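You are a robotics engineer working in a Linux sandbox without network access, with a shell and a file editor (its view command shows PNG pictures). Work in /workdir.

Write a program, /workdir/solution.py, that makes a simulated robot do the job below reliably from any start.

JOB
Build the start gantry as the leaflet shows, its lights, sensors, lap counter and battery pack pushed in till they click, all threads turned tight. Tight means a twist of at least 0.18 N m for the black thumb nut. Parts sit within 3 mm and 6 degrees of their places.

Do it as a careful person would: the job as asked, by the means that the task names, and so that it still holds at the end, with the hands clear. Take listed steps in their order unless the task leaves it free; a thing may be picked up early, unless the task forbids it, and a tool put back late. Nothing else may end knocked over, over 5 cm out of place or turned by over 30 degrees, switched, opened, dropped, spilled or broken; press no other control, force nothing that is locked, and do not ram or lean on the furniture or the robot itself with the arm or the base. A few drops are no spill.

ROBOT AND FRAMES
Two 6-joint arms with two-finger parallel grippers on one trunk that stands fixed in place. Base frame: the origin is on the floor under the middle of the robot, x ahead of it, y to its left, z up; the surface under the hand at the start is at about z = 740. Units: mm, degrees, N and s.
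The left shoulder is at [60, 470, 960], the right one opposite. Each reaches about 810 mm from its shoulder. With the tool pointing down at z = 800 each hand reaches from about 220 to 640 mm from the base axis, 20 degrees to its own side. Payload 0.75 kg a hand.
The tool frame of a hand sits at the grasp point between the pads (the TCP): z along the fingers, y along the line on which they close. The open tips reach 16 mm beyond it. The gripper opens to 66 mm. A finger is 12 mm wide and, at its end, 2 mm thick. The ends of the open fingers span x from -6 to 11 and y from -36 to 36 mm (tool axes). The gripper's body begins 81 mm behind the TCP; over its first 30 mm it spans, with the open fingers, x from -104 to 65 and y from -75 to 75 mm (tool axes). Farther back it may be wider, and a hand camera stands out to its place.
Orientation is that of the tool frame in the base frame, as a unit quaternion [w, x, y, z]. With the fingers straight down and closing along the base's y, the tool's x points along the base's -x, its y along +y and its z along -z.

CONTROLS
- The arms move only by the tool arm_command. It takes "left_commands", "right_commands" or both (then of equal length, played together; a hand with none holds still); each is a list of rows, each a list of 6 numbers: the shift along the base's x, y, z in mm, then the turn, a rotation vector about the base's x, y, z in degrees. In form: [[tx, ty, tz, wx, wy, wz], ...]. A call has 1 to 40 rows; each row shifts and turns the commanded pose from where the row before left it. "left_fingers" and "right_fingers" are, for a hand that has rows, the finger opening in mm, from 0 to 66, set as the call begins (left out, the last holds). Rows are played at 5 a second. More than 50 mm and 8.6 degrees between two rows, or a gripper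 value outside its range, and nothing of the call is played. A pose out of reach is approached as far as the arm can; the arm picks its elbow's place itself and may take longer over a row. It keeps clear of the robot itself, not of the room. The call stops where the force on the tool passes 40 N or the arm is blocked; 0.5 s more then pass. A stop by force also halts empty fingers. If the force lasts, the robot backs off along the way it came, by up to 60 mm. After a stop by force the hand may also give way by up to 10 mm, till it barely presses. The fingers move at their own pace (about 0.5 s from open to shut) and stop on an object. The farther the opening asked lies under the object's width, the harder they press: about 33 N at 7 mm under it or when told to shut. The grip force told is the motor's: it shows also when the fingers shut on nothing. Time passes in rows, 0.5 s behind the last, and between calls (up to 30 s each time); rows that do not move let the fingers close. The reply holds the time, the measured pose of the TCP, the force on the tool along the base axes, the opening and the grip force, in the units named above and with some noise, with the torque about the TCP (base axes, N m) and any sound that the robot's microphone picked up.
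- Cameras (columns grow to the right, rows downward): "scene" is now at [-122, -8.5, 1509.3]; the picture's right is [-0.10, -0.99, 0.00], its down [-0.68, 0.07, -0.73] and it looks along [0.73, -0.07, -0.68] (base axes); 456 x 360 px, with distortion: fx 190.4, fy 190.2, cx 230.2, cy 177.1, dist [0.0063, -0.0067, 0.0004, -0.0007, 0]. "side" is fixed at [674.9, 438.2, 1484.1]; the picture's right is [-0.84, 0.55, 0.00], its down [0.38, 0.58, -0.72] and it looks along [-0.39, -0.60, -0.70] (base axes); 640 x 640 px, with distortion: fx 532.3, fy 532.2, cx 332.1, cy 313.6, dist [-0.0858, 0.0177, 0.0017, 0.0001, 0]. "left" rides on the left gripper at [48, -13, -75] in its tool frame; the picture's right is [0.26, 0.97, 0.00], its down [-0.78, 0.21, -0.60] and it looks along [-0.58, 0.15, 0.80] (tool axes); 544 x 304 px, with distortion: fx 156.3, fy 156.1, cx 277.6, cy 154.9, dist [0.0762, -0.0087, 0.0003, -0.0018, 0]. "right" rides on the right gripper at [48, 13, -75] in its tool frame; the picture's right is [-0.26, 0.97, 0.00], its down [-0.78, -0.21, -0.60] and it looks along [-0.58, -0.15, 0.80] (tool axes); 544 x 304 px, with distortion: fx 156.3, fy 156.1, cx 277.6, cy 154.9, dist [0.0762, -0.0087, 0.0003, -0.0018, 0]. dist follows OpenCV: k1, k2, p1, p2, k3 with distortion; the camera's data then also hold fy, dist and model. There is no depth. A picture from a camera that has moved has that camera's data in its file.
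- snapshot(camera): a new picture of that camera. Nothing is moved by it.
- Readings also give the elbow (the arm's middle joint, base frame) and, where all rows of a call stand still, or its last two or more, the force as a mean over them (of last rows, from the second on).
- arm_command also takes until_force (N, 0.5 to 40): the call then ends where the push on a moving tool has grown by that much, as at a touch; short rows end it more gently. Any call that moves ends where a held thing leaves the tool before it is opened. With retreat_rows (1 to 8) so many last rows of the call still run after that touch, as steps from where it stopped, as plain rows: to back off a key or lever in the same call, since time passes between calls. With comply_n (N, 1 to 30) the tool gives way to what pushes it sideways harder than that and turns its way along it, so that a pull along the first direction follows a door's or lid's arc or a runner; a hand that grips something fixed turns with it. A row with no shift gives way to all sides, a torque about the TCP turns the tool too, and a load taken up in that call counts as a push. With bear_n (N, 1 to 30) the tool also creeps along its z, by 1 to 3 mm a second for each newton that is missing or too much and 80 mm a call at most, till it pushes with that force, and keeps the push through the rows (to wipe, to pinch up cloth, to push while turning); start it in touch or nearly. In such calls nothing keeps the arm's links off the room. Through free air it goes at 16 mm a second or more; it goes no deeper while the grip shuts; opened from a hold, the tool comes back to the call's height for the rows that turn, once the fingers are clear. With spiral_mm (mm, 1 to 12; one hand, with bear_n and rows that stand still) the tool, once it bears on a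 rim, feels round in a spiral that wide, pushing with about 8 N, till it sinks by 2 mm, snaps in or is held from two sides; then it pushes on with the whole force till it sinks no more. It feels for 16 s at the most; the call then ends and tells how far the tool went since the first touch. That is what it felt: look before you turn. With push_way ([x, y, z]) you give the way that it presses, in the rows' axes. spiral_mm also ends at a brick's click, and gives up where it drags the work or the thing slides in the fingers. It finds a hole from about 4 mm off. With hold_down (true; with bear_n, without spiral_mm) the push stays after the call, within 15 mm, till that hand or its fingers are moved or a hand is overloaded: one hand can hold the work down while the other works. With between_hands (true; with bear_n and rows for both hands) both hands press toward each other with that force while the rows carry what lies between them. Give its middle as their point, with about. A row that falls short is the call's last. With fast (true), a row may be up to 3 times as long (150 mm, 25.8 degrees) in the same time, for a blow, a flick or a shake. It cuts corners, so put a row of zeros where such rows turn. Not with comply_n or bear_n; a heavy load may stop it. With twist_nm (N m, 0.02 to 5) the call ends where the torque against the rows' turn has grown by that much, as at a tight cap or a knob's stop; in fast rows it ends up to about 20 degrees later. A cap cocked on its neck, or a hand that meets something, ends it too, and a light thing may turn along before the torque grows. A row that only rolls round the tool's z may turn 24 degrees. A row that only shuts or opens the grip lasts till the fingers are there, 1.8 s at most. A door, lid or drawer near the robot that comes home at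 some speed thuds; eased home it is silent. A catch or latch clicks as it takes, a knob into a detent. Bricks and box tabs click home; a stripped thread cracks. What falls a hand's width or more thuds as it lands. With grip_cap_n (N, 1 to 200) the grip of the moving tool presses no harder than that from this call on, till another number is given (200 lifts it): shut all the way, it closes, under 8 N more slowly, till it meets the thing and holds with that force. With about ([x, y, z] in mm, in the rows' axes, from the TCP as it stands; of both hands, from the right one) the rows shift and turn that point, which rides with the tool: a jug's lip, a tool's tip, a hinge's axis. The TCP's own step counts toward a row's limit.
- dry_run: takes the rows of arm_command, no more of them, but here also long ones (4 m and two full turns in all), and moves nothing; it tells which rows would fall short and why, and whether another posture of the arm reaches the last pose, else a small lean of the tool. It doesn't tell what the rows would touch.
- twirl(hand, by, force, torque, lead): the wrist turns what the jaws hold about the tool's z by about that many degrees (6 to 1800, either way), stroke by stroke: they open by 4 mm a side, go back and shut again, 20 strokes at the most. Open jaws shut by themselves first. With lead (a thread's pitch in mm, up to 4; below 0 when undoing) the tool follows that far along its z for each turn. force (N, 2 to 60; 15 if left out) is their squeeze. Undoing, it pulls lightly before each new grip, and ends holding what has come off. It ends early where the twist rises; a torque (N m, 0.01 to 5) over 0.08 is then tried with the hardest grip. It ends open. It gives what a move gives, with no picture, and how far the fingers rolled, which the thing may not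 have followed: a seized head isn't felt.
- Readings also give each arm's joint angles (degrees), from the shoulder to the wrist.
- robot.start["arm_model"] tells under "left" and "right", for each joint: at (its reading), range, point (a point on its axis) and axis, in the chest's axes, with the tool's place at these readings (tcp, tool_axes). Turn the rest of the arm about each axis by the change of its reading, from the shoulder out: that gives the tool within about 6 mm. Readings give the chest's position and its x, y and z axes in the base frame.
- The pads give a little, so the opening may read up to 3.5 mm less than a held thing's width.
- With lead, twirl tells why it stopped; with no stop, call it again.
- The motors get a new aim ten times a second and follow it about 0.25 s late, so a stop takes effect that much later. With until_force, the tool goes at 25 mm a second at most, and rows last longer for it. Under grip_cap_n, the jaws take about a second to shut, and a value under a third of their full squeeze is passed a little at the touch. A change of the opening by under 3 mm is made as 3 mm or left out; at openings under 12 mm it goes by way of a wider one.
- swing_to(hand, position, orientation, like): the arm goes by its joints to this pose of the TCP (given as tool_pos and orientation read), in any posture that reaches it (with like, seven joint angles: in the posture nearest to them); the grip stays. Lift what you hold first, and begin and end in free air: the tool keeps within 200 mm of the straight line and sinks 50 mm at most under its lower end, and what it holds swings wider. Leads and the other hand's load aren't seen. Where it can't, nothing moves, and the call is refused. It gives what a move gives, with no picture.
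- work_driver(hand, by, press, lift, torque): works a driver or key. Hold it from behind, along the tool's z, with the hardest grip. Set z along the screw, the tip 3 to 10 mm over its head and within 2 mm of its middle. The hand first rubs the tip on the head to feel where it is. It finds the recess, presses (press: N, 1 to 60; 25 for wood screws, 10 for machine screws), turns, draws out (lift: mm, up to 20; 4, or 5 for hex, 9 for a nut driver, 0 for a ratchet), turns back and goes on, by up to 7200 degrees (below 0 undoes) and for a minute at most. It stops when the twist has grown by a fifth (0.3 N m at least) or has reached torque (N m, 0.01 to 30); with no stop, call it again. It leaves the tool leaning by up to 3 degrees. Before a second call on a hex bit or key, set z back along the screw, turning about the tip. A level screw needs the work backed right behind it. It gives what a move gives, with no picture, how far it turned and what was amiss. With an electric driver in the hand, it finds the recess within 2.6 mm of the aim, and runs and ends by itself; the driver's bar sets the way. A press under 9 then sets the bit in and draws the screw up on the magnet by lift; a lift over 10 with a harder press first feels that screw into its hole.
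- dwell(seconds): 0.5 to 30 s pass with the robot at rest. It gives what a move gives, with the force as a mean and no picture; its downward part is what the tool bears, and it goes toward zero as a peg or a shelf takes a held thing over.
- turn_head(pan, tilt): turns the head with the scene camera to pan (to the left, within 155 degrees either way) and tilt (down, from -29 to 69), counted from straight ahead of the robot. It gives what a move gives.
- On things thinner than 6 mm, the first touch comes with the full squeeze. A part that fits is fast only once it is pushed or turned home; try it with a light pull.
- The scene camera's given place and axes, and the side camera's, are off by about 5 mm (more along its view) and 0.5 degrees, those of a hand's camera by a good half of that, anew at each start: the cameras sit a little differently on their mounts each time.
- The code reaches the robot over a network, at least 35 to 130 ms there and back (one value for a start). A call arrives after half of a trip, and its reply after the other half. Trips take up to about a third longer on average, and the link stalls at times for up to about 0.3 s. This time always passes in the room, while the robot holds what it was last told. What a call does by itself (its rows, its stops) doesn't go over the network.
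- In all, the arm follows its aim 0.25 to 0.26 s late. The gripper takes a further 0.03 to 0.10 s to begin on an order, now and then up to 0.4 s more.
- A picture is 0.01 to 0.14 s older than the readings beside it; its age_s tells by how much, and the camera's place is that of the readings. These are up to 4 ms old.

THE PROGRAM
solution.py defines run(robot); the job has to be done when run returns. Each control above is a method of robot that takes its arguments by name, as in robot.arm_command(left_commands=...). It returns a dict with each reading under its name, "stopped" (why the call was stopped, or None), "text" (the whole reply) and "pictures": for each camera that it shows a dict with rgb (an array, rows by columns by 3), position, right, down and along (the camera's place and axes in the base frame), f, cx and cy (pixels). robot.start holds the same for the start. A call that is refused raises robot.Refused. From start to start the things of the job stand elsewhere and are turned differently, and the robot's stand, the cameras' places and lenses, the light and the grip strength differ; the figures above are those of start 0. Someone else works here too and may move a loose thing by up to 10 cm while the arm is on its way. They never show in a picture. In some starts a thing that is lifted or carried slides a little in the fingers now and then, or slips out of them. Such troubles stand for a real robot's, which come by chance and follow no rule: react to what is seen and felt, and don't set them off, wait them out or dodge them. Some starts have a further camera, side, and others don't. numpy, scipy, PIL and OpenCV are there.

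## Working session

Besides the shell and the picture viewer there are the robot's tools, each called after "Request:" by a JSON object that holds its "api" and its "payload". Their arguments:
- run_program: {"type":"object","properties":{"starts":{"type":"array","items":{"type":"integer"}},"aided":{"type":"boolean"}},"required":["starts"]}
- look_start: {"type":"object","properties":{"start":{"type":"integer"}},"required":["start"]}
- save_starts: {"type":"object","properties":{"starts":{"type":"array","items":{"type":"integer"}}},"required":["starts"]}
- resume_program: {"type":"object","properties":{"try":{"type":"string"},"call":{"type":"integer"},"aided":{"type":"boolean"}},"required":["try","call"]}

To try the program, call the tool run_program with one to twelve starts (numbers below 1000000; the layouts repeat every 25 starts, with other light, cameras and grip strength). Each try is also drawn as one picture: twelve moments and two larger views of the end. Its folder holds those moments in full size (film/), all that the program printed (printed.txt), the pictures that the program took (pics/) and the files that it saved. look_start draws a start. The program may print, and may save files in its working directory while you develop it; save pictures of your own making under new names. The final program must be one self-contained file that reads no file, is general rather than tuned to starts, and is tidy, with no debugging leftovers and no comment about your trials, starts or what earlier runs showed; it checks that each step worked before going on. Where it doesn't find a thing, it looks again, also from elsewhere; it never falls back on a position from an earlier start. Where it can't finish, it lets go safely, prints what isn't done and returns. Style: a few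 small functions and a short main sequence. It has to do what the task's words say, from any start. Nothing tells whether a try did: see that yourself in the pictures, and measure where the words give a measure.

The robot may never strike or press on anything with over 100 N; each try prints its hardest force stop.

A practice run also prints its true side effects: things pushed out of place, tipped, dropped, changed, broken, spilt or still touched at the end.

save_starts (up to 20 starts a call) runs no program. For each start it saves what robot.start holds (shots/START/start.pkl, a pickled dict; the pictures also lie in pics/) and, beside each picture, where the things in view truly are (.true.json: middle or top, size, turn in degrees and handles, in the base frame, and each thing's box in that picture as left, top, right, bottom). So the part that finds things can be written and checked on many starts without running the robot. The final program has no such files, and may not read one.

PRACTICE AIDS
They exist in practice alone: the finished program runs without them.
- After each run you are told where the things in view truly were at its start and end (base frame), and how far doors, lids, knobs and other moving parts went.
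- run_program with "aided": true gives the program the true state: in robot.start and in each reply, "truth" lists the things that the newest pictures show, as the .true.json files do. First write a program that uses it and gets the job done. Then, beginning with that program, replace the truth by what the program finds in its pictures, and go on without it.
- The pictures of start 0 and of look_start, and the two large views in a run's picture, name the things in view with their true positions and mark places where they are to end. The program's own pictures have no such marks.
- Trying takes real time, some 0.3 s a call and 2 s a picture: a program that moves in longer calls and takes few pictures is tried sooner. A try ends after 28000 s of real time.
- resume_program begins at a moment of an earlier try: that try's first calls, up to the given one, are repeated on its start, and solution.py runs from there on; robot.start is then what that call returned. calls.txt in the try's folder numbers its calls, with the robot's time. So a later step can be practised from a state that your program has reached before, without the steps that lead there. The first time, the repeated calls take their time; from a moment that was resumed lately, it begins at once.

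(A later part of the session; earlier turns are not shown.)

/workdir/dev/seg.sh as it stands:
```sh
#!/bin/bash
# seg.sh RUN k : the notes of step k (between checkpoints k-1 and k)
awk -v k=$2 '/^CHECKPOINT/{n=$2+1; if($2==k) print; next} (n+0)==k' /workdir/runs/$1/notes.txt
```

```bash
cd /workdir/dev; cat cmds.py; python cmds.py 024_start145 228 300; ./seg.sh 024_start145 4 | head -80
```

```text
import pickle,sys,numpy as np
np.set_printoptions(precision=2,suppress=True,linewidth=200)
L=pickle.load(open(f'/workdir/runs/{sys.argv[1]}/log.pkl','rb'));a,b=map(int,sys.argv[2:4])
for e in L:
    if e['kind']=='cmd' and a<=e['call']<=b: print(e['call'],e['t'],e['arm'][0],e['n'],e['by'][-3:],'w',e['w'],'F',e['F'],'M',e['M'],'stop' if e['stop'] else '',e['k'],e['q'].round(1))
228 457.1 r 2 ['let_go', 'relax', 'play'] w 31.8 F [ 3.6  1.8 -2.5] M [0.29 0.04 0.03]  {} [ 33.5  46.2  60.7  12.8  67.3 114.8]
229 458.5 r 4 ['leave', 'let_go', 'fingers'] w 41.8 F [ 3.2  1.6 -1.1] M [ 0.04 -0.02 -0.02]  {'right_fingers': 41.8} [ 33.5  46.2  60.7  12.7  67.3 114.9]
230 460.4 r 6 ['glide', 'follow', 'play'] w 41.8 F [-0.2  0.9 -4.9] M [ 0.12 -0.12 -0.05]  {} [ 33.6  43.5  58.9  12.   71.6 116.1]
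233 467.4 r 19 ['travel', 'follow', 'play'] w 41.8 F [ 5.9 -0.1  2.3] M [ 0.07 -0.15  0.  ]  {} [ -1.5 -25.6 126.   -0.4  82.6  -4.7]
234 468.4 l 1 ['bring', 'pick', 'fingers'] w 50.2 F [-1.   0.  -0.3] M [ 0.   -0.09 -0.01]  {'left_fingers': 50.0} [  0.4 -26.4 126.8   3.3  81.    2.4]
235 474.9 l 28 ['travel', 'follow', 'play'] w 50.2 F [-7.5  4.   3. ] M [0.05 0.14 0.11]  {} [ 31.2  42.4  80.6 -32.6  53.1 -87.3]
238 477.2 l 1 ['bring', 'pick', 'fingers'] w 35.2 F [-6.7  4.5  1.2] M [-0.19 -0.02  0.  ]  {'left_fingers': 35.0} [ 31.3  42.7  80.2 -32.7  53.1 -87.4]
239 479.6 l 9 ['pick', 'settle', 'play'] w 35.2 F [ 0.5 -0.6  2.9] M [0.02 0.14 0.07]  {} [ 31.4  45.2  80.  -33.8  52.  -84. ]
240 482.0 l 9 ['pick', 'settle', 'play'] w 35.2 F [ 1.  -0.1  1.8] M [0.06 0.12 0.1 ]  {} [ 31.4  45.6  79.5 -33.9  52.5 -84.1]
241 483.8 l 6 ['pick', 'sink', 'play'] w 35.2 F [ 1.5 -0.6  2.3] M [0.03 0.11 0.11]  {} [ 31.4  46.9  79.6 -34.5  51.3 -83.1]
242 485.6 l 6 ['pick', 'sink', 'play'] w 35.2 F [0.  0.4 2.9] M [0.06 0.11 0.09]  {} [ 31.5  48.2  79.7 -35.1  50.2 -82.1]
243 487.4 l 5 ['bring', 'pick', 'fingers'] w 24.4 F [-5.7  3.2  3.4] M [-0.13 -0.09 -0.08]  {'left_fingers': 0.0} [ 31.5  48.3  79.7 -35.2  50.4 -82.1]
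244 489.4 l 7 ['glide', 'follow', 'play'] w 24.4 F [ 0.7 -0.5 -3.6] M [-0.06 -0.11 -0.14]  {} [ 31.5  43.6  79.2 -32.7  54.8 -86.1]
245 493.8 l 16 ['travel', 'follow', 'play'] w 24.4 F [ 2.7 -3.5  1.6] M [0.15 0.08 0.08]  {} [  51.6   55.8   36.3  -24.5   77.9 -107.6]
248 497.9 l 9 ['enter', 'settle', 'play'] w 24.4 F [ 2.2 -1.8  2.1] M [0.06 0.15 0.08]  {} [  51.8   55.3   41.6  -25.5   73.7 -105.3]
249 500.3 l 9 ['enter', 'settle', 'play'] w 24.4 F [ 0.8 -0.9  1.9] M [0.05 0.14 0.08]  {} [  51.8   54.8   41.8  -25.7   73.9 -105.3]
252 503.9 l 6 ['enter', 'sink', 'play'] w 24.4 F [ 0.4 -1.1  4.4] M [0.14 0.24 0.12]  {} [  51.8   55.    43.7  -26.1   72.  -104.3]
255 508.6 l 8 ['spin', 'follow', 'play'] w 24.4 F [ 7.1 -6.5  0.3] M [0.29 0.13 0.03]  {'twist_nm': 0.11} [  45.5   41.6   69.5   -9.7   41.4 -154.7]
256 509.6 l 2 ['let_go', 'relax', 'play'] w 24.4 F [-0.3 -0.2 -1.1] M [-0.1  -0.17 -0.05]  {} [  45.5   41.4   69.7   -9.6   41.5 -154.7]
257 511.0 l 4 ['leave', 'let_go', 'fingers'] w 34.2 F [ 0.4 -0.6 -0.6] M [-0.08  0.01 -0.03]  {'left_fingers': 34.4} [  45.6   41.4   69.7   -9.9   41.5 -154.4]
258 512.8 l 6 ['glide', 'follow', 'play'] w 34.2 F [ 2.6 -1.8 -3.9] M [-0.05 -0.1  -0.02]  {} [  45.6   39.8   65.7   -8.9   47.3 -155.4]
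259 513.9 l 1 ['install', 'tighten', 'fingers'] w 41.2 F [ 2.5 -3.1 -4.2] M [ 0.03 -0.03 -0.02]  {'left_fingers': 41.0} [  45.6   39.6   65.7   -8.3   47.4 -156. ]
260 522.2 l 37 ['travel', 'follow', 'play'] w 41.2 F [ 2.9 -3.1  1.1] M [0.1  0.1  0.02]  {} [ 47.4  61.   16.1 -11.5  90.6  47.7]
261 523.6 l 4 ['travel', 'follow', 'play'] w 41.2 F [ 13.4 -15.2  -0.2] M [0.06 0.17 0.  ]  {} [ 47.4  57.1  31.8 -11.9  79.3  50.5]
266 529.5 l 10 ['glide', 'follow', 'play'] w 41.2 F [ 13.1 -14.7  -0.5] M [ 0.09  0.15 -0.01]  {} [ 47.5  56.7  37.5 -12.7  74.3  52.3]
267 531.1 l 4 ['install', 'tighten', 'fingers'] w 24.4 F [ 5.6 -4.9 -0.3] M [-0.18 -0.06 -0.02]  {'left_fingers': 0.0} [ 47.5  56.6  37.4 -12.8  74.5  52.5]
268 534.5 l 14 ['spin', 'follow', 'play'] w 24.4 F [-9.6  8.2  0.4] M [ 0.01 -0.12  0.05]  {'twist_nm': 0.11} [ 38.   57.   36.6  18.8  75.1 -52.1]
269 535.9 l 3 ['install', 'tighten', 'fingers'] w 41.2 F [-8.1  5.7  1. ] M [ 0.13  0.09 -0.04]  {'left_fingers': 41.0} [ 38.   57.1  35.9  18.9  75.6 -52.3]
270 539.3 l 14 ['tighten', 'follow', 'play'] w 41.2 F [-9.5 11.9 -0.9] M [-0.14 -0.05 -0.05]  {} [ 47.8  56.2  35.9 -12.8  76.2  52.2]
273 543.0 l 6 ['glide', 'follow', 'play'] w 41.2 F [ 11.2 -12.4   0.3] M [0.1  0.18 0.03]  {} [ 47.8  56.3  37.6 -12.9  74.4  52.4]
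274 544.6 l 4 ['install', 'tighten', 'fingers'] w 24.4 F [ 10.  -12.    1.1] M [0.18 0.11 0.01]  {'left_fingers': 0.0} [ 47.7  56.   38.2 -12.9  73.9  52.7]
275 548.8 l 14 ['spin', 'follow', 'play'] w 24.4 F [ 7.3 -4.8  6.1] M [0.24 0.31 0.  ]  {'twist_nm': 0.11} [ 38.1  57.2  35.8  19.   75.5 -51.5]
276 550.1 l 3 ['install', 'tighten', 'fingers'] w 41.4 F [-10.1   8.5  -1.8] M [-0.05 -0.19  0.06]  {'left_fingers': 41.0} [ 38.1  57.3  36.1  19.1  75.2 -52.7]
277 553.6 l 14 ['tighten', 'follow', 'play'] w 41.4 F [-8.7  9.8 -0.8] M [-0.11  0.02 -0.03]  {} [ 47.7  56.   36.3 -12.6  75.8  51.9]
280 557.0 l 6 ['glide', 'follow', 'play'] w 41.4 F [ 12.3 -13.4  -1.2] M [0.15 0.04 0.  ]  {} [ 47.3  55.8  39.3 -12.2  72.7  51.9]
281 558.6 l 4 ['install', 'tighten', 'fingers'] w 24.4 F [ 13.1 -13.8   0.1] M [ 0.15  0.   -0.02]  {'left_fingers': 0.0} [ 47.2  55.6  39.8 -12.   72.4  51.9]
282 562.0 l 14 ['spin', 'follow', 'play'] w 24.4 F [-14.3  10.5   1.4] M [-0.03  0.    0.09]  {'twist_nm': 0.11} [ 37.7  57.2  36.7  19.9  75.  -53.1]
283 563.4 l 3 ['install', 'tighten', 'fingers'] w 41.4 F [-7.9  5.6 -0.9] M [-0.04 -0.07  0.05]  {'left_fingers': 41.0} [ 37.7  57.3  36.3  19.9  75.  -53.6]
284 566.9 l 14 ['tighten', 'follow', 'play'] w 41.4 F [-8.   9.2 -0.1] M [-0.1  -0.05  0.  ]  {} [ 47.3  55.5  37.3 -12.   74.7  51.4]
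287 570.2 l 6 ['glide', 'follow', 'play'] w 41.4 F [-1.5  1.   2.3] M [0.08 0.13 0.03]  {} [ 47.4  55.6  37.3 -12.4  74.5  51.8]
288 571.4 l 3 ['install', 'tighten', 'fingers'] w 41.4 F [-1.5  0.9  2.9] M [0.08 0.12 0.02]  {'left_fingers': 41.0} [ 47.4  55.6  37.3 -12.4  74.5  51.8]
289 573.0 l 3 ['persist', 'back_off', 'fingers'] w 47.4 F [-3.4  3.1  1.2] M [0.   0.15 0.03]  {'left_fingers': 47.4} [ 47.4  55.7  37.3 -12.6  74.5  52.3]
290 575.0 l 7 ['glide', 'follow', 'play'] w 47.4 F [-10.1  11.5  -1.7] M [-0.09 -0.18  0.01]  {} [ 47.6  57.8  25.3 -12.4  84.1  50.2]
291 576.1 l 1 ['install', 'tighten', 'fingers'] w 41.4 F [0.2 1.  1. ] M [0.03 0.16 0.01]  {'left_fingers': 41.0} [ 47.6  57.7  25.4 -12.4  84.   50. ]
292 577.3 l 3 ['travel', 'follow', 'play'] w 41.4 F [ 10.3 -13.1  -0.1] M [0.17 0.04 0.03]  {} [ 47.6  56.   33.8 -12.1  78.3  50.9]
297 583.0 l 10 ['glide', 'follow', 'play'] w 41.4 F [-0.6 -0.6  0.8] M [0.09 0.04 0.  ]  {} [ 47.6  55.8  37.9 -12.4  74.   51.9]
298 584.2 l 3 ['install', 'tighten', 'fingers'] w 41.4 F [-0.8 -0.4  1.4] M [0.08 0.08 0.  ]  {'left_fingers': 41.0} [ 47.6  55.8  37.9 -12.4  74.   51.9]
299 585.5 l 3 ['persist', 'back_off', 'fingers'] w 47.4 F [ 3.5 -4.1  1.8] M [0.15 0.12 0.03]  {'left_fingers': 47.4} [ 47.5  55.8  38.  -12.4  73.9  52. ]
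300 587.5 l 7 ['glide', 'follow', 'play'] w 47.4 F [-8.8 10.5 -1.8] M [-0.11 -0.19 -0.03]  {} [ 47.6  57.8  26.4 -12.1  83.6  49.7]
plan thumb nut 1.53 left 26 None
 # 49 call 237 t 476.00
pick thumb nut left lean 29.99 0.85 1.32 [-0.1, -0.5, -0.9, 0.0, -0.0, 2.0]
    settle [0.2, 0.7, -0.9, 0.4, 0.1, 0.0]
    settle [-0.5, 0.6, 0.3, -0.0, -0.0, 0.0]
  miss [0.0, 0.5, 0.0, 0.0, -0.1, 0.1]
  miss [1.1, 0.5, -0.1, 0.1, -0.2, 0.1]
  width 24.40 26
plan thumb nut 0.28 left 25.40 None
 # 50 call 247 t 494.90
  grip [0.83, 0.37] [-0.1, 0.4, -0.1, 0.1, -0.1, -0.0]
  gantry 0.83 [-0.5, 0.1, 0.7, -0.1, -0.4, -0.0]
    then 0.69 [-0.0, -0.2, -0.0, 0.0, 0.0, 0.0]
  aim [2.4, -3.0, 27.8] 27.92 [-0.3, 0.5, 0.3] [-0.1, 1.8, 1.5]
    settle [-0.2, 1.6, 0.9, 0.1, -0.2, -0.0]
    settle [-0.5, 0.3, -2.6, -0.0, -0.0, -0.1]
 # 51 call 251 t 501.40
  grip [0.75, 0.38] [-0.0, 0.0, 0.0, 0.1, -0.1, -0.1]
  gantry 0.84 [0.1, 0.2, 0.7, 0.0, -0.3, -0.0]
    then 0.90 [-0.0, -0.2, 0.1, -0.0, -0.0, 0.0]
  aim [0.3, -0.3, 9.5] 9.50 [-0.1, 0.1, 0.2] [0.9, -1.1, 2.0]
  probe [-0.3, -0.1, 1.4, -0.1, -0.0, 0.0] [0.4, -1.1, 4.4]
 # 52 call 254 t 505.00
  grip [0.78, 0.34] [0.0, -0.1, -0.1, 0.0, 0.0, -0.1]
  gantry 0.85 [-0.3, -0.0, 1.0, -0.0, -0.6, 0.0]
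    then 0.89 [-0.0, -0.2, -0.1, -0.0, -0.0, 0.0]
  aim [-0.0, 0.0, -1.5] -1.50 [-0.0, 0.1, 0.0] [-0.1, -0.7, 5.4]
  first stroke 7
  turned -0.07 24.40 [7.1, -6.5, 0.3] [1.4, -1.7, 2.9, 0.0, 0.1, 0.5]
tighten left 20.00 13
 # 53 call 263 t 524.70
  gantry 0.88 [-0.2, 0.5, 0.1, 0.4, -0.3, 0.2]
    then 0.91 [-0.0, -0.1, -0.0, -0.0, -0.0, 0.0]
  left 0.89 [1.4, 0.8, 1.0, -0.1, 0.9, -0.0]
 # 54 call 265 t 526.40
  gantry 0.89 [-0.3, -0.0, -0.1, 0.4, -0.2, -0.0]
    then 0.91 [-0.0, -0.0, 0.0, -0.0, -0.0, 0.0]
    down [-1.8, 1.2, 0.3, -0.3, 0.0, -0.1]
  turned 0.01 24.40 [-9.6, 8.2, 0.4] [0.9, -1.5, -0.4, 0.1, 0.0, 0.5]
 # 55 call 272 t 540.40
  gantry 0.90 [0.2, -0.1, 0.2, 0.3, -0.3, -0.0]
    then 0.88 [-0.1, -0.0, 0.0, -0.0, -0.0, 0.0]
    down [0.3, 3.2, -3.2, -0.3, 0.3, 0.2]
  turned 0.10 24.40 [7.3, -4.8, 6.1] [0.7, -3.5, 2.1, -0.2, 0.2, 0.9]
 # 56 call 279 t 554.70
  gantry 0.86 [1.3, 1.5, -1.6, -0.4, -0.1, -0.5]
    then 0.88 [-0.1, 0.2, 0.3, 0.0, -0.0, -0.0]
    down [0.0, 3.4, 0.1, -0.4, 0.2, 0.1]
  turned 0.08 24.40 [-14.3, 10.5, 1.4] [-0.5, -3.7, -0.4, 0.1, 0.3, 0.5]
 # 57 call 286 t 568.00
  gantry 0.87 [-0.5, -1.2, -0.2, 0.1, -0.1, 0.3]
    then 0.87 [-0.0, 0.1, 0.1, 0.0, -0.0, -0.0]
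    down [-1.6, 3.1, -12.3, 0.3, 0.6, 0.1]
** TROUBLE the fingers miss the thumb nut
tighten left 20.00 13
 # 58 call 294 t 578.40
  gantry 0.90 [0.1, -0.1, -0.6, 0.1, -0.1, 0.0]
    then 0.92 [-0.0, 0.1, 0.1, -0.0, -0.0, -0.0]
  left 0.87 [0.9, 0.6, -0.1, -0.4, 0.8, -0.0]
 # 59 call 296 t 580.00
  gantry 0.90 [0.1, -0.0, -0.6, 0.1, -0.1, 0.0]
    then 0.93 [-0.0, 0.0, 0.1, 0.0, -0.0, -0.0]
    down [0.4, 3.9, -6.7, 0.1, 0.4, 0.4]
** TROUBLE the fingers miss the thumb nut
tighten left 20.00 13
 # 60 call 304 t 591.00
  gantry 0.91 [-0.1, 0.0, -0.3, 0.2, -0.1, 0.0]
    then 0.92 [-0.0, 0.1, 0.1, 0.0, -0.0, -0.0]
  left 0.87 [1.1, 0.6, 0.2, -0.2, 0.5, 0.0]
 # 61 call 306 t 592.80
  gantry 0.89 [0.1, -0.2, -0.5, 0.2, -0.1, 0.0]
    then 0.92 [-0.0, 0.0, 0.1, 0.0, -0.0, -0.0]
    down [-0.4, 3.6, -8.6, 0.2, 0.6, 0.1]
** TROUBLE the fingers miss the thumb nut
tighten left 20.00 13
 # 62 call 314 t 604.00
  gantry 0.89 [-0.1, 0.0, -0.6, 0.1, -0.0, 0.1]
    then 0.93 [-0.0, 0.0, 0.1, -0.0, -0.0, -0.0]
  left 0.88 [0.9, 0.6, -0.1, -0.0, 0.6, -0.2]
 # 63 call 316 t 605.80
```

```bash
cd /workdir/runs; ls 024_start145; grep -rl "joints allow" . 2>/dev/null | head; grep -rh "joints allow" . 2>/dev/null | cut -c1-300 | sort | uniq -c | sort -rn | head; sed -n 255,266p 024_start145/calls.txt | cut -c1-250; grep -h '||' 024_*/notes.txt | sed 's/[0-9.-]\+/N/g' | sort | uniq -c | sort -rn | head -20
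```

```text
calls.txt
film
film.png
log.pkl
notes.txt
pics
printed.txt
solution.py
state_0.pkl
state_1.pkl
state_2.pkl
state_3.pkl
./016_start43/solution.py
./016_start43/log.pkl
./021_start104/solution.py
./024_start149/solution.py
./011_start18/solution.py
./011_start18/log.pkl
./005_start14/log.pkl
./019_start104/solution.py
./005_start1/log.pkl
./009_start18/solution.py
     14                     if not l.startswith(('left_','right_','t:','chest','head','truth')) and l.strip() and 'joints allow' not in l: NOTE('      ||',l[:160])
     14                     if not l.startswith(('left_','right_','t:','chest','head')) and l.strip() and 'joints allow' not in l: print('      ||',l[:160])
     11                     if not l.startswith(('left_','right_','t:','chest','head','truth')) and l.strip() and 'joints allow' not in l and 'stops so far' not in l: NOTE('      ||',l[:160])
      9     extra=[l for l in txt.split('\n') if not l.startswith(('left_','right_','t:','chest','head'))];extra=[l for l in extra if 'joints allow' not in l];extra and print('     |',' '.join(extra)[:400])
      5     extra=[l for l in txt.split('\n') if not l.startswith(('left_','right_','t:','chest','head'))];extra=[l for l in extra if 'joints allow' not in l];extra and print('     |',' '.join(extra)[:400]);print(txt) if tag=='twirl' else 0
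      4      | left joints allow a turn about the tool's z of: [200.0, -140.0]
      1 right joints allow a turn about the tool's z of: [70.0, -270.0]
      1 right joints allow a turn about the tool's z of: [60.0, -290.0]
      1 right joints allow a turn about the tool's z of: [20.0, -340.0]
      1 right joints allow a turn about the tool's z of: [160.0, -200.0]
255 508.6 s arm_command
256 509.6 s arm_command
257 511.0 s arm_command
258 512.8 s arm_command
259 513.9 s arm_command
260 522.2 s arm_command
261 523.6 s arm_command
262 524.7 s dwell
263 524.8 s snapshot
264 526.4 s dwell
265 526.5 s snapshot
266 529.5 s arm_command
     39       || heard: snap
     12       || stopped in row N (left hand): the torque grew by the amount asked; the commanded pose is now the measured one
     11       || right hand out of reach, approached as far as the arm can: row N (row N: the arm is stretched; short by N mm and N degrees)
     10       || left hand out of reach, approached as far as the arm can: row N (row N: joint N at its end (N is at the shoulder); short by N mm and N degrees)
      8       || stopped in row N (right hand): the torque grew by the amount asked; the commanded pose is now the measured one
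      4       || right hand out of reach, approached as far as the arm can: row N (row N: joint N at its end (N is at the shoulder); short by N mm and N degrees)
      3       || stopped in row N (left hand): the held thing left the tool; the commanded pose is now the measured one
      1       || stopped in row N (right hand): the force on the tool passed its limit at N N (the readings are from after the stop); the commanded pose is now the measured one
      1       || stopped in row N (right hand): the arm was blocked (hand on something outside); the commanded pose is now the measured one
      1       || right hand out of reach, approached as far as the arm can: row N (row N: the arm would meet the robot's body; short by N mm and N degrees)
      1       || left hand out of reach, approached as far as the arm can: row N (row N: the arm would meet the other arm; short by N mm and N degrees)
      1       || heard: thud
```

```bash
cd /workdir/runs; grep -H -B3 -A2 'out of reach' 024_*/notes.txt | cut -c1-220 | head -150
```

```text
024_start139/notes.txt-plan lane sensor 9.51 right 19.40 [387.5, 1.0, 750.0]
024_start139/notes.txt-      * lag right [21.7, 17.0, 70.3, -6.7, 2.6, -4.9] [61.0, 56.0, 25.0, -26.0, 96.0, 17.0] t 1846.60
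024_start139/notes.txt-      * lag right [21.2, 17.7, 69.1, -5.4, 6.9, -1.9] [60.0, 49.0, 32.0, -3.0, 97.0, 53.0] t 1850.00
024_start139/notes.txt:      || right hand out of reach, approached as far as the arm can: row 1 (row 1: the arm is stretched; short by 24.0 mm and 3.0 degrees)
024_start139/notes.txt-      * lag right [13.7, 1.8, 188.8, -5.2, 7.7, -2.1] [59.0, 56.0, 14.0, -3.0, 108.0, 52.0] t 1851.10
024_start139/notes.txt- # 134 call 858 t 1852.20
024_start139/notes.txt-  grip [0.73, 0.64] [0.5, -0.0, 1.8, 0.0, 4.1, 0.0]
024_start139/notes.txt-    settle [-14.6, -1.0, -164.7, 7.3, -8.5, 4.3]
024_start139/notes.txt-  down [-0.6, 2.6, 150.9, -7.8, 7.9, -2.7]
024_start139/notes.txt:      || right hand out of reach, approached as far as the arm can: row 2 (row 2: the arm is stretched; short by 22.0 mm and 1.0 degrees)
024_start139/notes.txt-      || heard: thud
024_start139/notes.txt-plan lane sensor 3.51 left 20 None
024_start139/notes.txt:      || right hand out of reach, approached as far as the arm can: row 1 (row 1: the arm is stretched; short by 33.0 mm and 1.0 degrees)
024_start139/notes.txt-      * lag right [94.0, 464.1, -7.4, -5.5, -2.8, 12.4] [61.0, 57.0, 13.0, -6.0, 112.0, 53.0] t 1864.50
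024_start139/notes.txt:      || right hand out of reach, approached as far as the arm can: row 1 (row 1: the arm is stretched; short by 39.0 mm and 1.0 degrees)
024_start139/notes.txt-      * lag right [94.6, 464.6, -8.0, -5.4, -2.9, 12.4] [61.0, 57.0, 12.0, -6.0, 112.0, 53.0] t 1866.70
024_start139/notes.txt:      || left hand out of reach, approached as far as the arm can: row 19 (row 19: the arm would meet the other arm; short by 29.0 mm and 2.0 degrees)
024_start139/notes.txt-      * lag left [78.1, 169.8, 99.9, 7.2, 12.1, 0.7] [49.0, 27.0, 86.0, -25.0, 69.0, 71.0] t 1871.40
024_start139/notes.txt- # 135 call 868 t 1872.50
024_start139/notes.txt-pick lane sensor left lean 30.00 0.00 0.00 [0.0, 0.0, -0.0, 0.0, 0.0, -0.0]
024_start139/notes.txt-** TROUBLE the lane sensor is not where it was
024_start139/notes.txt:      || right hand out of reach, approached as far as the arm can: row 1 (row 1: the arm is stretched; short by 41.0 mm and 1.0 degrees)
024_start139/notes.txt-      * lag right [95.0, 464.7, -9.8, -5.5, -2.8, 12.3] [61.0, 58.0, 12.0, -6.0, 112.0, 53.0] t 1873.90
024_start139/notes.txt-      * lag left [78.0, 171.1, 97.3, 9.1, 9.2, -4.2] [43.0, 31.0, 69.0, -1.0, 94.0, 39.0] t 1878.70
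024_start139/notes.txt:      || right hand out of reach, approached as far as the arm can: row 1 (row 1: the arm is stretched; short by 43.0 mm and 1.0 degrees)
024_start139/notes.txt-      * lag right [95.4, 464.7, -10.7, -5.6, -2.8, 12.3] [61.0, 58.0, 12.0, -6.0, 112.0, 53.0] t 1881.20
024_start139/notes.txt-      * lag left [80.1, 170.8, 93.8, 13.1, 5.1, -2.6] [46.0, 32.0, 73.0, -21.0, 102.0, 13.0] t 1884.50
024_start139/notes.txt-      * lag left [81.4, 169.9, 92.0, 9.2, 10.1, -4.7] [-25.0, 1.0, 85.0, -14.0, 100.0, -31.0] t 1890.80
024_start139/notes.txt:      || right hand out of reach, approached as far as the arm can: row 1 (row 1: the arm is stretched; short by 42.0 mm and 2.0 degrees)
024_start139/notes.txt-      * lag right [-38.6, 121.1, 132.0, -31.5, -32.9, -17.1] [61.0, 57.0, 13.0, -6.0, 111.0, 53.0] t 1893.10
024_start139/notes.txt-    locate lane sensor 2 [1.1, 1.1, 1.2, 0.5, 0.4, 0.3] [0.5, 0.4, 0.3]
024_start139/notes.txt-  found lane sensor [(1.16, 1, 377, -1, 752)]
024_start139/notes.txt-plan lane sensor 2.47 left 20 None
024_start139/notes.txt:      || right hand out of reach, approached as far as the arm can: row 1 (row 1: the arm is stretched; short by 31.0 mm and 8.0 degrees)
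024_start139/notes.txt-      * lag right [95.8, 464.9, -8.5, -5.3, -3.1, 12.3] [61.0, 57.0, 12.0, -6.0, 111.0, 53.0] t 1900.40
024_start139/notes.txt:      || right hand out of reach, approached as far as the arm can: row 1 (row 1: the arm is stretched; short by 42.0 mm and 1.0 degrees)
024_start139/notes.txt-      * lag right [95.7, 464.9, -8.3, -5.3, -3.1, 12.3] [61.0, 57.0, 12.0, -6.0, 111.0, 53.0] t 1902.50
024_start139/notes.txt:      || left hand out of reach, approached as far as the arm can: row 4 (row 4: joint 5 at its end (1 is at the shoulder); short by 22.0 mm and 1.0 degrees)
024_start139/notes.txt-      * lag left [58.8, 755.6, 340.8, 15.5, 37.5, -14.5] [-29.0, 37.0, 20.0, -29.0, 126.0, -54.0] t 1904.20
024_start139/notes.txt- # 139 call 888 t 1905.40
024_start139/notes.txt-pick lane sensor left lean 30.00 0.00 0.00 [0.0, 0.0, -1.8, 2.0, -10.8, -0.0]
024_start139/notes.txt-** TROUBLE the lane sensor is not where it was
024_start139/notes.txt:      || left hand out of reach, approached as far as the arm can: row 1 (row 1: joint 5 at its end (1 is at the shoulder); short by 43.0 mm and 2.0 degrees)
024_start139/notes.txt-      * lag left [151.2, 280.5, 151.8, 16.8, 15.9, -7.8] [-29.0, 37.0, 20.0, -29.0, 125.0, -54.0] t 1906.70
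024_start139/notes.txt:      || right hand out of reach, approached as far as the arm can: row 1 (row 1: the arm is stretched; short by 44.0 mm and 1.0 degrees)
024_start139/notes.txt-      * lag right [24.4, -14.3, 124.1, -7.4, -5.3, 12.5] [61.0, 58.0, 12.0, -6.0, 112.0, 53.0] t 1907.70
024_start139/notes.txt:      || left hand out of reach, approached as far as the arm can: row 1 (row 1: joint 5 at its end (1 is at the shoulder); short by 39.0 mm and 3.0 degrees)
024_start139/notes.txt-      * lag left [149.4, 281.6, 156.2, 17.1, 15.7, -7.6] [-29.0, 38.0, 17.0, -30.0, 126.0, -55.0] t 1910.20
024_start139/notes.txt:      || right hand out of reach, approached as far as the arm can: row 1 (row 1: the arm is stretched; short by 40.0 mm and 4.0 degrees)
024_start139/notes.txt-      * lag right [-57.4, -25.0, 123.8, -32.6, -48.3, 127.5] [61.0, 57.0, 12.0, -6.0, 112.0, 53.0] t 1911.30
024_start139/notes.txt:      || left hand out of reach, approached as far as the arm can: row 1 (row 1: joint 5 at its end (1 is at the shoulder); short by 44.0 mm and 3.0 degrees)
024_start139/notes.txt-      * lag left [149.7, 282.0, 156.1, 17.2, 15.7, -7.7] [-30.0, 38.0, 17.0, -30.0, 127.0, -55.0] t 1913.70
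024_start139/notes.txt-      * lag right [-57.3, -23.3, 132.3, 54.5, -105.1, 76.7] [30.0, 5.0, 123.0, 84.0, 52.0, -170.0] t 1920.40
024_start139/notes.txt-    locate lane sensor 2 [1.2, 1.2, 0.8, 0.6, 0.5, 0.5] [0.8, 0.6, 0.5, 0.5]
024_start139/notes.txt-  found lane sensor [(1.19, 1, 377, -1, 749)]
024_start139/notes.txt-plan lane sensor 2.62 left 20 None
024_start139/notes.txt:      || right hand out of reach, approached as far as the arm can: row 2 (row 2: joint 6 at its end (1 is at the shoulder); short by 8.0 mm and 8.0 degrees)
024_start139/notes.txt-      * lag right [48.6, 202.4, 1.5, 33.0, -70.3, 68.0] [29.0, 5.0, 123.0, 84.0, 55.0, -174.0] t 1928.80
024_start139/notes.txt-      * lag right [52.7, 201.7, 0.6, -13.5, -47.1, 92.8] [45.0, -27.0, 138.0, -12.0, 29.0, -39.0] t 1932.00
024_start139/notes.txt:      || right hand out of reach, approached as far as the arm can: row 9 (row 9: joint 6 at its end (1 is at the shoulder); short by 5.0 mm and 3.0 degrees)
024_start139/notes.txt-      * lag right [88.2, 334.6, -0.1, -22.5, -77.8, 153.0] [41.0, -3.0, 121.0, 61.0, 29.0, -173.0] t 1935.70
024_start139/notes.txt:      || left hand out of reach, approached as far as the arm can: row 1 (row 1: joint 5 at its end (1 is at the shoulder); short by 42.0 mm and 3.0 degrees)
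024_start139/notes.txt-      * lag left [68.6, 745.5, 229.7, 17.2, 38.0, -13.7] [-30.0, 39.0, 17.0, -30.0, 126.0, -55.0] t 1936.70
024_start139/notes.txt:      || left hand out of reach, approached as far as the arm can: row 1 (row 1: joint 5 at its end (1 is at the shoulder); short by 41.0 mm and 2.0 degrees)
024_start139/notes.txt-      * lag left [-131.2, 573.8, 245.0, 2.2, 35.0, -4.8] [-30.0, 39.0, 17.0, -30.0, 126.0, -56.0] t 1937.50
024_start139/notes.txt-      * lag left [-126.1, 578.7, 243.7, 1.0, 32.8, -13.7] [-26.0, -22.0, 115.0, -9.0, 98.0, -32.0] t 1940.50
024_start139/notes.txt- # 143 call 909 t 1941.60
024_start139/notes.txt-pick lane sensor left lean 30.00 0.00 0.00 [0.0, 0.0, 1.0, 1.8, -11.0, -0.0]
024_start139/notes.txt-** TROUBLE the lane sensor is not where it was
024_start139/notes.txt:      || left hand out of reach, approached as far as the arm can: row 8 (row 8: joint 5 at its end (1 is at the shoulder); short by 5.0 mm and 0.0 degrees)
024_start139/notes.txt-      * lag left [-106.1, 414.0, 184.3, 3.6, 28.9, -12.5] [-64.0, 31.0, 26.0, -36.0, 125.0, -98.0] t 1944.60
024_start139/notes.txt:      || right hand out of reach, approached as far as the arm can: row 1 (row 1: joint 6 at its end (1 is at the shoulder); short by 12.0 mm and 6.0 degrees)
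024_start139/notes.txt-      * lag right [-47.9, -86.0, 151.9, 30.5, -1.9, 0.0] [41.0, -1.0, 118.0, 59.0, 31.0, -173.0] t 1946.00
024_start139/notes.txt:      || left hand out of reach, approached as far as the arm can: row 1 (row 1: joint 5 at its end (1 is at the shoulder); short by 43.0 mm and 3.0 degrees)
024_start139/notes.txt-      * lag left [-106.1, 415.9, 185.2, 3.8, 29.0, -12.6] [-64.0, 32.0, 24.0, -37.0, 126.0, -99.0] t 1948.40
024_start139/notes.txt:      || right hand out of reach, approached as far as the arm can: row 1 (row 1: joint 6 at its end (1 is at the shoulder); short by 30.0 mm and 6.0 degrees)
024_start139/notes.txt-      * lag right [15.5, -189.9, 158.7, 49.3, 53.1, -36.6] [41.0, -2.0, 118.0, 59.0, 32.0, -173.0] t 1949.70
024_start139/notes.txt:      || left hand out of reach, approached as far as the arm can: row 1 (row 1: joint 5 at its end (1 is at the shoulder); short by 39.0 mm and 3.0 degrees)
024_start139/notes.txt-      * lag left [-107.3, 417.1, 185.5, 3.8, 29.2, -13.0] [-64.0, 32.0, 23.0, -37.0, 126.0, -99.0] t 1952.10
024_start139/notes.txt-      * lag right [16.9, -192.2, 166.9, 65.1, -0.4, -46.1] [49.0, -9.0, 119.0, -20.0, 38.0, -79.0] t 1959.00
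--
024_start139/notes.txt-      * lag right [38.9, -157.3, 165.8, -31.3, -2.0, -58.4] [-10.0, -15.0, 91.0, -30.0, 108.0, 47.0] t 1973.10
024_start139/notes.txt-** TROUBLE stopped in row 38 (right hand): the arm was blocked (hand on something outside); the commanded pose is now the measured one
024_start139/notes.txt-** FAILED 5 stopped in row 38 (right hand): the arm was blocked (hand on something outside); the commanded pose is now the measured one
024_start139/notes.txt:      || left hand out of reach, approached as far as the arm can: row 1 (row 1: joint 5 at its end (1 is at the shoulder); short by 40.0 mm and 3.0 degrees)
024_start139/notes.txt-      * lag left [-107.9, 420.3, 184.9, 4.2, 29.4, -12.7] [-64.0, 33.0, 22.0, -38.0, 126.0, -100.0] t 1974.20
--
024_start141/notes.txt-    locate thumb nut 4 [0.3, 0.5, 0.2, 0.3, 0.3, 0.5] [0.3, 0.2, 0.3, 0.3]
024_start141/notes.txt-    locate thumb nut 4 [0.4, 0.6, 0.3, 0.3, 0.3, 0.3] [0.4, 0.3, 0.3, 0.3, 0.3]
024_start141/notes.txt-  found thumb nut [(0.5, 0, 130, -113, 747), (0.51, 0, 133, -62, 747), (0.31, 0, 135, -247, 753), (0.5, 0, 134, -199, 747), (0.52, 0, 133, -36, 747), (0.57, 0, 152, -139, 747), (0.53, 0, 134, 183, 
024_start141/notes.txt:      || right hand out of reach, approached as far as the arm can: row 12 (row 12: the arm would meet the robot's body; short by 7.0 mm and 1.0 degrees)
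024_start141/notes.txt-    locate thumb nut 4 [0.3, 0.3, 0.3, 0.3, 0.3, 0.3] [0.3, 0.3, 0.3, 0.3]
024_start141/notes.txt-    locate thumb nut 4 [0.2, 0.1, 0.1, 0.4, 0.0, 0.1] [0.2, 0.1, 0.1, 0.0, 0.1]
```

```bash
cd /workdir/dev; ./seg.sh 024_start139 6 | grep -n . | sed -n 1,150p | cut -c1-170
```

```text
1:plan lane sensor 3.38 right 20 None
2: # 94 call 603 t 1329.60
3:pick lane sensor right lean 29.72 0.84 1.15 [0.2, -0.3, -0.5, -0.1, -0.2, -0.3]
4:    settle [-1.3, 0.1, 3.0, 0.1, 0.3, 0.2]
5:    settle [2.4, 0.2, 0.5, -0.0, -0.7, 0.1]
6:  miss [2.9, -0.8, 2.4, -0.1, -0.8, -0.2]
7:  miss [3.4, -0.8, 0.8, -0.1, -0.8, -0.3]
8:  width 18.50 20
9:plan lane sensor 2.55 right 19.50 None
10: # 95 call 615 t 1358.80
11:  grip [0.77, 0.63] [-0.3, 0.0, 0.3, -0.0, -0.2, -0.0]
12:  gantry 0.87 [-0.3, -0.1, 0.2, 0.1, -0.3, -0.1]
13:    then 0.94 [-0.2, 0.0, 0.1, -0.0, -0.0, 0.1]
14:  aim [0.6, 0.1, 42.0] 42.09 [-0.0, 0.5, 0.1] [0.3, 1.1, 2.8]
15:    settle [-1.6, 0.3, 2.3, -0.1, 0.1, 0.4]
16:    settle [0.8, 0.2, 1.4, -0.2, 0.2, -0.0]
17: # 96 call 619 t 1365.80
18:  grip [0.74, 0.68] [0.1, 0.2, -0.5, -0.3, -2.7, -0.5]
19:  gantry 0.87 [0.2, -0.3, 0.0, 0.1, -0.3, -0.1]
20:    then 0.91 [-0.2, 0.0, 0.1, -0.0, -0.0, 0.1]
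21:  aim [-2.4, -0.9, 24.8] 24.99 [-1.2, 2.3, 0.1] [0.1, 0.7, 1.6]
22:    settle [0.1, 1.1, 3.1, 0.3, -0.2, -0.0]
23:    settle [1.5, -0.3, 2.8, 0.3, -0.4, -0.0]
24:  probe [0.7, 0.2, 4.2, -0.1, -0.3, 0.0] [-2.5, -4.6, 5.6]
25:  wiggled [-0.7, -0.3, -3.8, -0.6, 0.2, 0.3] [-2.5, -4.2, 1.8]
26: # 97 call 625 t 1379.00
27:  grip [0.69, 0.46] [0.0, -0.1, 0.1, -0.0, -0.3, -0.0]
28:  gantry 0.87 [0.0, 0.1, 0.0, 0.1, -0.3, -0.1]
29:    then 0.89 [-0.1, -0.0, -0.0, -0.0, -0.0, 0.1]
30:  aim [-0.9, -0.5, 11.7] 11.79 [-0.6, 0.5, 0.3] [-1.4, -3.8, 2.3]
31:  feed 9.74 [-0.1, 0.1, 0.1, -0.0, 0.3, 0.1] [-0.7, -1.4, 3.5]
32:  feed 3.87 [0.2, -0.1, 0.2, -0.1, 0.2, 0.1] [-0.8, -1.1, 2.3]
33:  feed -2.00 [0.3, 0.1, 3.6, -0.1, -0.0, 0.2] [-1.7, -2.1, 5.4]
34:  push 6 [0.8, 0.3, 1.2, -0.3, -0.2, 0.3] [-4.1, -7.1, 13.5]
35:  push 11 [0.5, 0.4, 1.0, -0.2, -0.2, 0.2] [-1.3, -3.1, 19.6]
36:  push 16 [0.4, 0.4, 0.8, -0.2, -0.2, 0.1] [-0.7, -2.9, 23.8]
37:  push 21 [0.5, 0.4, 0.6, -0.1, -0.3, 0.0] [-1.2, -1.2, 29.7]
38:  push 26 [0.6, 0.4, 0.3, -0.1, -0.2, 0.0] [-2.8, -4.6, 36.7]
39: # 98 call 636 t 1393.20
40:  grip [0.65, 0.55] [-0.2, -0.1, 0.3, -0.0, 0.0, 0.0]
41:  gantry 0.90 [1.0, -0.0, -0.3, -0.0, 0.3, -0.1]
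42:    then 0.90 [-0.1, 0.1, 0.1, -0.0, -0.0, 0.1]
43:  aim [0.4, 0.2, 1.5] 1.62 [-0.1, -1.1, 0.1] [-2.7, -3.5, 0.2]
44:** not home 1.62
45:  feed -2.00 [0.3, 0.5, 3.3, -0.4, -0.5, 0.4] [-4.3, -5.3, 6.0]
46:  push 6 [0.8, 0.5, 1.0, -0.3, -0.5, 0.4] [-4.3, -6.1, 13.3]
47:  push 11 [0.8, 0.6, 0.7, -0.3, -0.5, 0.4] [-2.8, -3.8, 19.8]
48:  push 16 [0.7, 0.6, 0.5, -0.2, -0.5, 0.3] [1.1, 0.1, 23.7]
49:  push 21 [0.1, 0.5, 0.4, -0.3, -0.5, 0.2] [-2.0, -3.9, 31.0]
50:  push 26 [0.1, 0.5, 0.2, -0.2, -0.4, 0.1] [-4.3, -9.2, 36.7]
51: # 99 call 646 t 1405.00
52:  grip [0.65, 0.57] [-0.0, -0.0, 0.1, -0.0, -0.1, 0.0]
53:  gantry 0.91 [-0.7, 0.1, -0.2, 0.0, -0.3, -0.1]
54:    then 0.89 [-0.1, -0.0, 0.0, 0.0, -0.0, 0.1]
55:  aim [0.2, 0.2, 1.6] 1.57 [-0.2, 0.0, 0.2] [2.2, 5.4, -2.4]
56:** not home 1.57
57:  feed -2.00 [-0.1, 0.0, 3.3, -0.2, -0.3, 0.3] [-1.9, -3.5, 6.2]
58:  push 6 [0.2, 0.1, 0.9, -0.3, -0.3, 0.3] [-2.5, -5.1, 13.6]
59:  push 11 [0.3, 0.3, 0.7, -0.2, -0.3, 0.2] [-0.1, -1.3, 18.1]
60:  push 16 [0.4, 0.2, 0.4, 0.0, -0.4, 0.1] [-2.2, -4.7, 24.6]
61:  push 21 [0.6, 0.2, -0.0, 0.2, -0.3, 0.0] [0.7, -1.0, 29.2]
62:  push 26 [0.7, 0.2, -0.1, 0.0, -0.1, -0.0] [-4.8, -9.1, 37.1]
63: # 100 call 656 t 1417.00
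64:  grip [0.62, 0.57] [0.0, -0.0, -0.0, -0.0, 0.1, 0.0]
65:  gantry 0.90 [0.3, -0.2, -0.2, 0.1, 0.2, -0.1]
66:    then 0.90 [-0.1, 0.1, 0.1, -0.0, -0.0, 0.1]
67:  aim [0.6, 0.3, 2.0] 2.00 [-0.2, -0.6, -0.3] [-4.8, -7.4, 0.8]
68:** not home 2.00
69:  feed -2.00 [0.4, 0.7, 3.3, -0.3, -0.6, -0.1] [-1.9, -1.8, 5.8]
70:  push 6 [1.0, 0.7, 0.8, -0.2, -0.6, 0.1] [2.0, 4.5, 12.3]
71:  push 11 [0.3, 0.7, 0.8, -0.3, -0.5, 0.1] [0.3, 0.2, 18.7]
72:  push 16 [0.5, 0.8, 0.5, -0.2, -0.4, 0.1] [2.2, 1.4, 21.5]
73:  push 21 [0.4, 0.8, 0.3, -0.2, -0.4, 0.1] [-0.5, -2.2, 29.7]
74:  push 26 [0.6, 0.5, -0.0, -0.2, -0.4, 0.1] [4.0, 4.7, 34.3]
75: # 101 call 666 t 1429.20
76:  grip [0.69, 0.63] [-0.1, -0.0, 0.2, -0.0, -0.0, -0.0]
77:  gantry 0.91 [0.2, 0.1, -0.3, 0.0, -0.1, -0.1]
78:    then 0.92 [-0.1, -0.0, 0.1, -0.0, -0.0, 0.1]
79:  aim [0.7, 0.4, 1.4] 1.47 [0.1, -0.3, 0.0] [0.4, 1.6, 0.0]
80:** not home 1.47
81:** TROUBLE the lane sensor does not go home
82:plan lane sensor 4.90 right 19.50 None
83: # 102 call 671 t 1437.50
84:  grip [0.77, 0.64] [-0.0, -0.0, 0.0, 0.1, 0.6, 0.2]
85:  gantry 0.87 [-0.5, 0.1, -0.3, 0.1, -0.2, -0.1]
86:    then 0.91 [-0.2, -0.0, -0.0, -0.0, 0.0, 0.1]
87:  aim [2.1, -0.9, 41.3] 41.35 [-0.0, -0.3, 0.0] [-4.0, -7.8, 1.5]
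88:    settle [-0.0, 2.0, 4.9, 0.6, 0.1, 0.2]
89:    settle [-0.2, -1.1, 1.4, -0.4, -0.1, 0.2]
90: # 103 call 675 t 1444.70
91:  grip [0.72, 0.58] [0.1, 0.1, -0.1, -0.1, 0.0, -0.2]
92:  gantry 0.87 [0.5, 0.1, -0.3, 0.1, -0.2, -0.1]
93:    then 0.93 [-0.2, 0.0, 0.1, -0.0, -0.0, 0.1]
94:  aim [-0.4, 1.0, 24.3] 24.33 [0.2, 0.1, -0.1] [-0.1, -0.4, 3.0]
95:    settle [-0.5, -1.1, 0.2, -0.1, 0.0, 0.1]
96:    settle [-0.6, 0.8, 0.1, -0.3, 0.1, 0.3]
97:  probe [-0.4, -0.4, 0.1, 0.0, 0.1, -0.1] [1.7, 1.8, 2.4]
98: # 104 call 680 t 1453.70
99:  grip [0.67, 0.6] [0.1, 0.0, -0.3, -0.1, -0.5, -0.1]
100:  gantry 0.88 [-0.1, -0.2, -0.2, 0.0, -0.4, -0.1]
101:    then 0.90 [-0.2, 0.0, 0.1, -0.0, -0.0, 0.1]
102:  aim [-0.7, -0.4, 15.3] 15.38 [-0.1, 0.7, -0.0] [0.6, 2.1, 2.1]
103:  feed 9.83 [0.6, -0.0, 2.3, 0.1, 0.0, 0.1] [1.2, 1.8, 2.7]
104:  feed 3.91 [-0.1, -0.5, -0.7, -0.3, 0.3, 0.2] [-2.4, -5.4, 3.1]
105:  feed -2.00 [0.6, -0.3, 3.5, -0.1, -0.1, 0.2] [-2.0, -3.2, 4.7]
106:  push 6 [0.5, -0.2, 1.1, -0.3, -0.2, 0.3] [-1.6, -5.1, 12.2]
107:  push 11 [0.6, 0.1, 0.7, -0.3, -0.2, 0.4] [-1.7, -4.3, 18.4]
108:  push 16 [0.9, 0.3, 0.4, -0.3, 0.1, 0.3] [-4.2, -9.9, 25.0]
109:  push 21 [1.3, 0.3, 0.3, -0.2, 0.1, 0.1] [-4.1, -8.8, 31.2]
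110:  push 26 [1.4, 0.3, 0.1, -0.1, 0.1, 0.0] [-4.7, -11.0, 36.7]
111: # 105 call 691 t 1468.30
112:  grip [0.71, 0.71] [-0.6, 0.3, -2.5, 0.0, -15.8, -0.1]
113:  gantry 0.77 [1.6, 1.2, -0.1, -0.0, -0.3, -0.3]
114:    then 0.90 [-0.2, 0.0, 0.1, -0.0, -0.0, 0.1]
115:  aim [9.1, 19.2, 70.2] 70.99 [1.7, 9.7, 2.8] [1.2, 3.2, -4.4]
116:** not home 70.99
117:  feed 65.82 [19.1, 20.4, 64.5, 1.6, -6.2, 3.0] [6.0, 11.1, -2.3]
118:  wiggled [19.9, 20.2, 67.3, 1.7, -6.3, 2.9] [4.1, 5.0, -2.4]
119:  feed 59.66 [19.3, 19.5, 70.9, 2.2, -6.3, 2.8] [1.1, 2.5, 0.4]
120:  wiggled [19.3, 18.2, 64.5, 1.7, -6.0, 3.0] [2.1, 3.1, -1.9]
121:  feed 53.49 [19.5, 18.0, 72.0, 1.9, -6.4, 2.9] [-5.0, -9.7, 1.1]
122:  wiggled [20.1, 20.0, 72.4, 2.4, -6.4, 2.8] [3.3, 6.8, -1.0]
123:  feed 47.33 [19.1, 18.8, 71.8, 2.4, -6.3, 3.0] [4.2, 7.2, -0.5]
124:  wiggled [18.4, 19.1, 72.6, 2.5, -6.7, 3.0] [3.6, 8.2, 0.1]
125:  feed 41.16 [17.2, 19.3, 77.1, 2.3, -6.3, 3.0] [-3.2, -6.3, 1.5]
126:  wiggled [18.1, 17.7, 70.2, 2.2, -6.5, 2.9] [4.4, 10.3, -1.6]
127:  feed 35.00 [17.9, 17.6, 75.5, 2.4, -6.7, 2.9] [-0.6, 1.1, 0.0]
128:  wiggled [18.5, 17.2, 70.6, 2.3, -6.5, 2.9] [4.0, 8.7, -1.4]
129:  feed 28.83 [18.1, 17.7, 77.2, 2.7, -6.7, 3.0] [-1.4, -1.8, 1.0]
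130:  wiggled [18.0, 18.9, 74.0, 2.4, -6.7, 2.9] [2.9, 5.7, -0.2]
131:  feed 22.66 [18.0, 18.8, 79.4, 2.9, -6.8, 2.9] [1.1, 0.9, 1.3]
132:  wiggled [18.5, 18.0, 75.0, 2.4, -6.7, 2.8] [3.3, 5.5, -0.7]
133:  feed 16.50 [18.4, 18.3, 81.2, 2.8, -6.8, 2.8] [-1.6, -2.5, 2.9]
134:  wiggled [17.9, 19.6, 73.3, 2.5, -6.8, 2.9] [3.6, 6.2, -1.0]
135:  feed 10.33 [17.0, 19.3, 77.0, 2.7, -6.8, 3.0] [1.5, 3.5, -0.1]
136:  wiggled [16.4, 19.5, 72.7, 2.6, -6.8, 2.9] [3.3, 5.9, -0.8]
137:  feed 4.17 [15.8, 19.3, 76.8, 2.8, -6.9, 3.1] [-0.9, -2.6, 2.8]
138:  wiggled [18.1, 18.2, 73.7, 2.7, -6.6, 3.0] [3.2, 5.5, -0.4]
139:  feed -2.00 [18.0, 18.4, 80.3, 3.1, -6.8, 3.1] [-0.9, -2.5, 2.7]
140:  wiggled [17.5, 17.9, 73.0, 2.3, -6.8, 2.8] [3.4, 6.8, -1.4]
141: # 106 call 719 t 1543.60
142:  grip [0.77, 0.64] [-1.3, -0.1, 0.7, 0.1, -0.2, 0.5]
143:  gantry 0.36 [-0.2, -0.3, -0.3, 0.0, 0.0, 0.0]
144:** TROUBLE the base is not where it was
145:      * lag right [22.2, 20.1, 76.0, -6.7, 2.1, -4.4] [23.0, 0.0, 86.0, -30.0, 94.0, -10.0] t 1553.50
146:      * lag right [22.5, 17.6, 76.1, -3.6, 7.5, -1.4] [10.0, -23.0, 110.0, -0.0, 99.0, 18.0] t 1557.40
147:  base 0.91 [498.7, -74.0, 740.0]
148:plan lane sensor 10.71 right 19.50 None
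149:      * lag right [16.6, 15.7, 82.8, -3.0, -7.2, -3.1] [48.0, 37.0, 57.0, -66.0, 82.0, -46.0] t 1582.80
150:      * lag right [19.5, 13.8, 85.0, 3.2, -7.7, 2.2] [62.0, 55.0, 54.0, -94.0, 58.0, -64.0] t 1587.20
```

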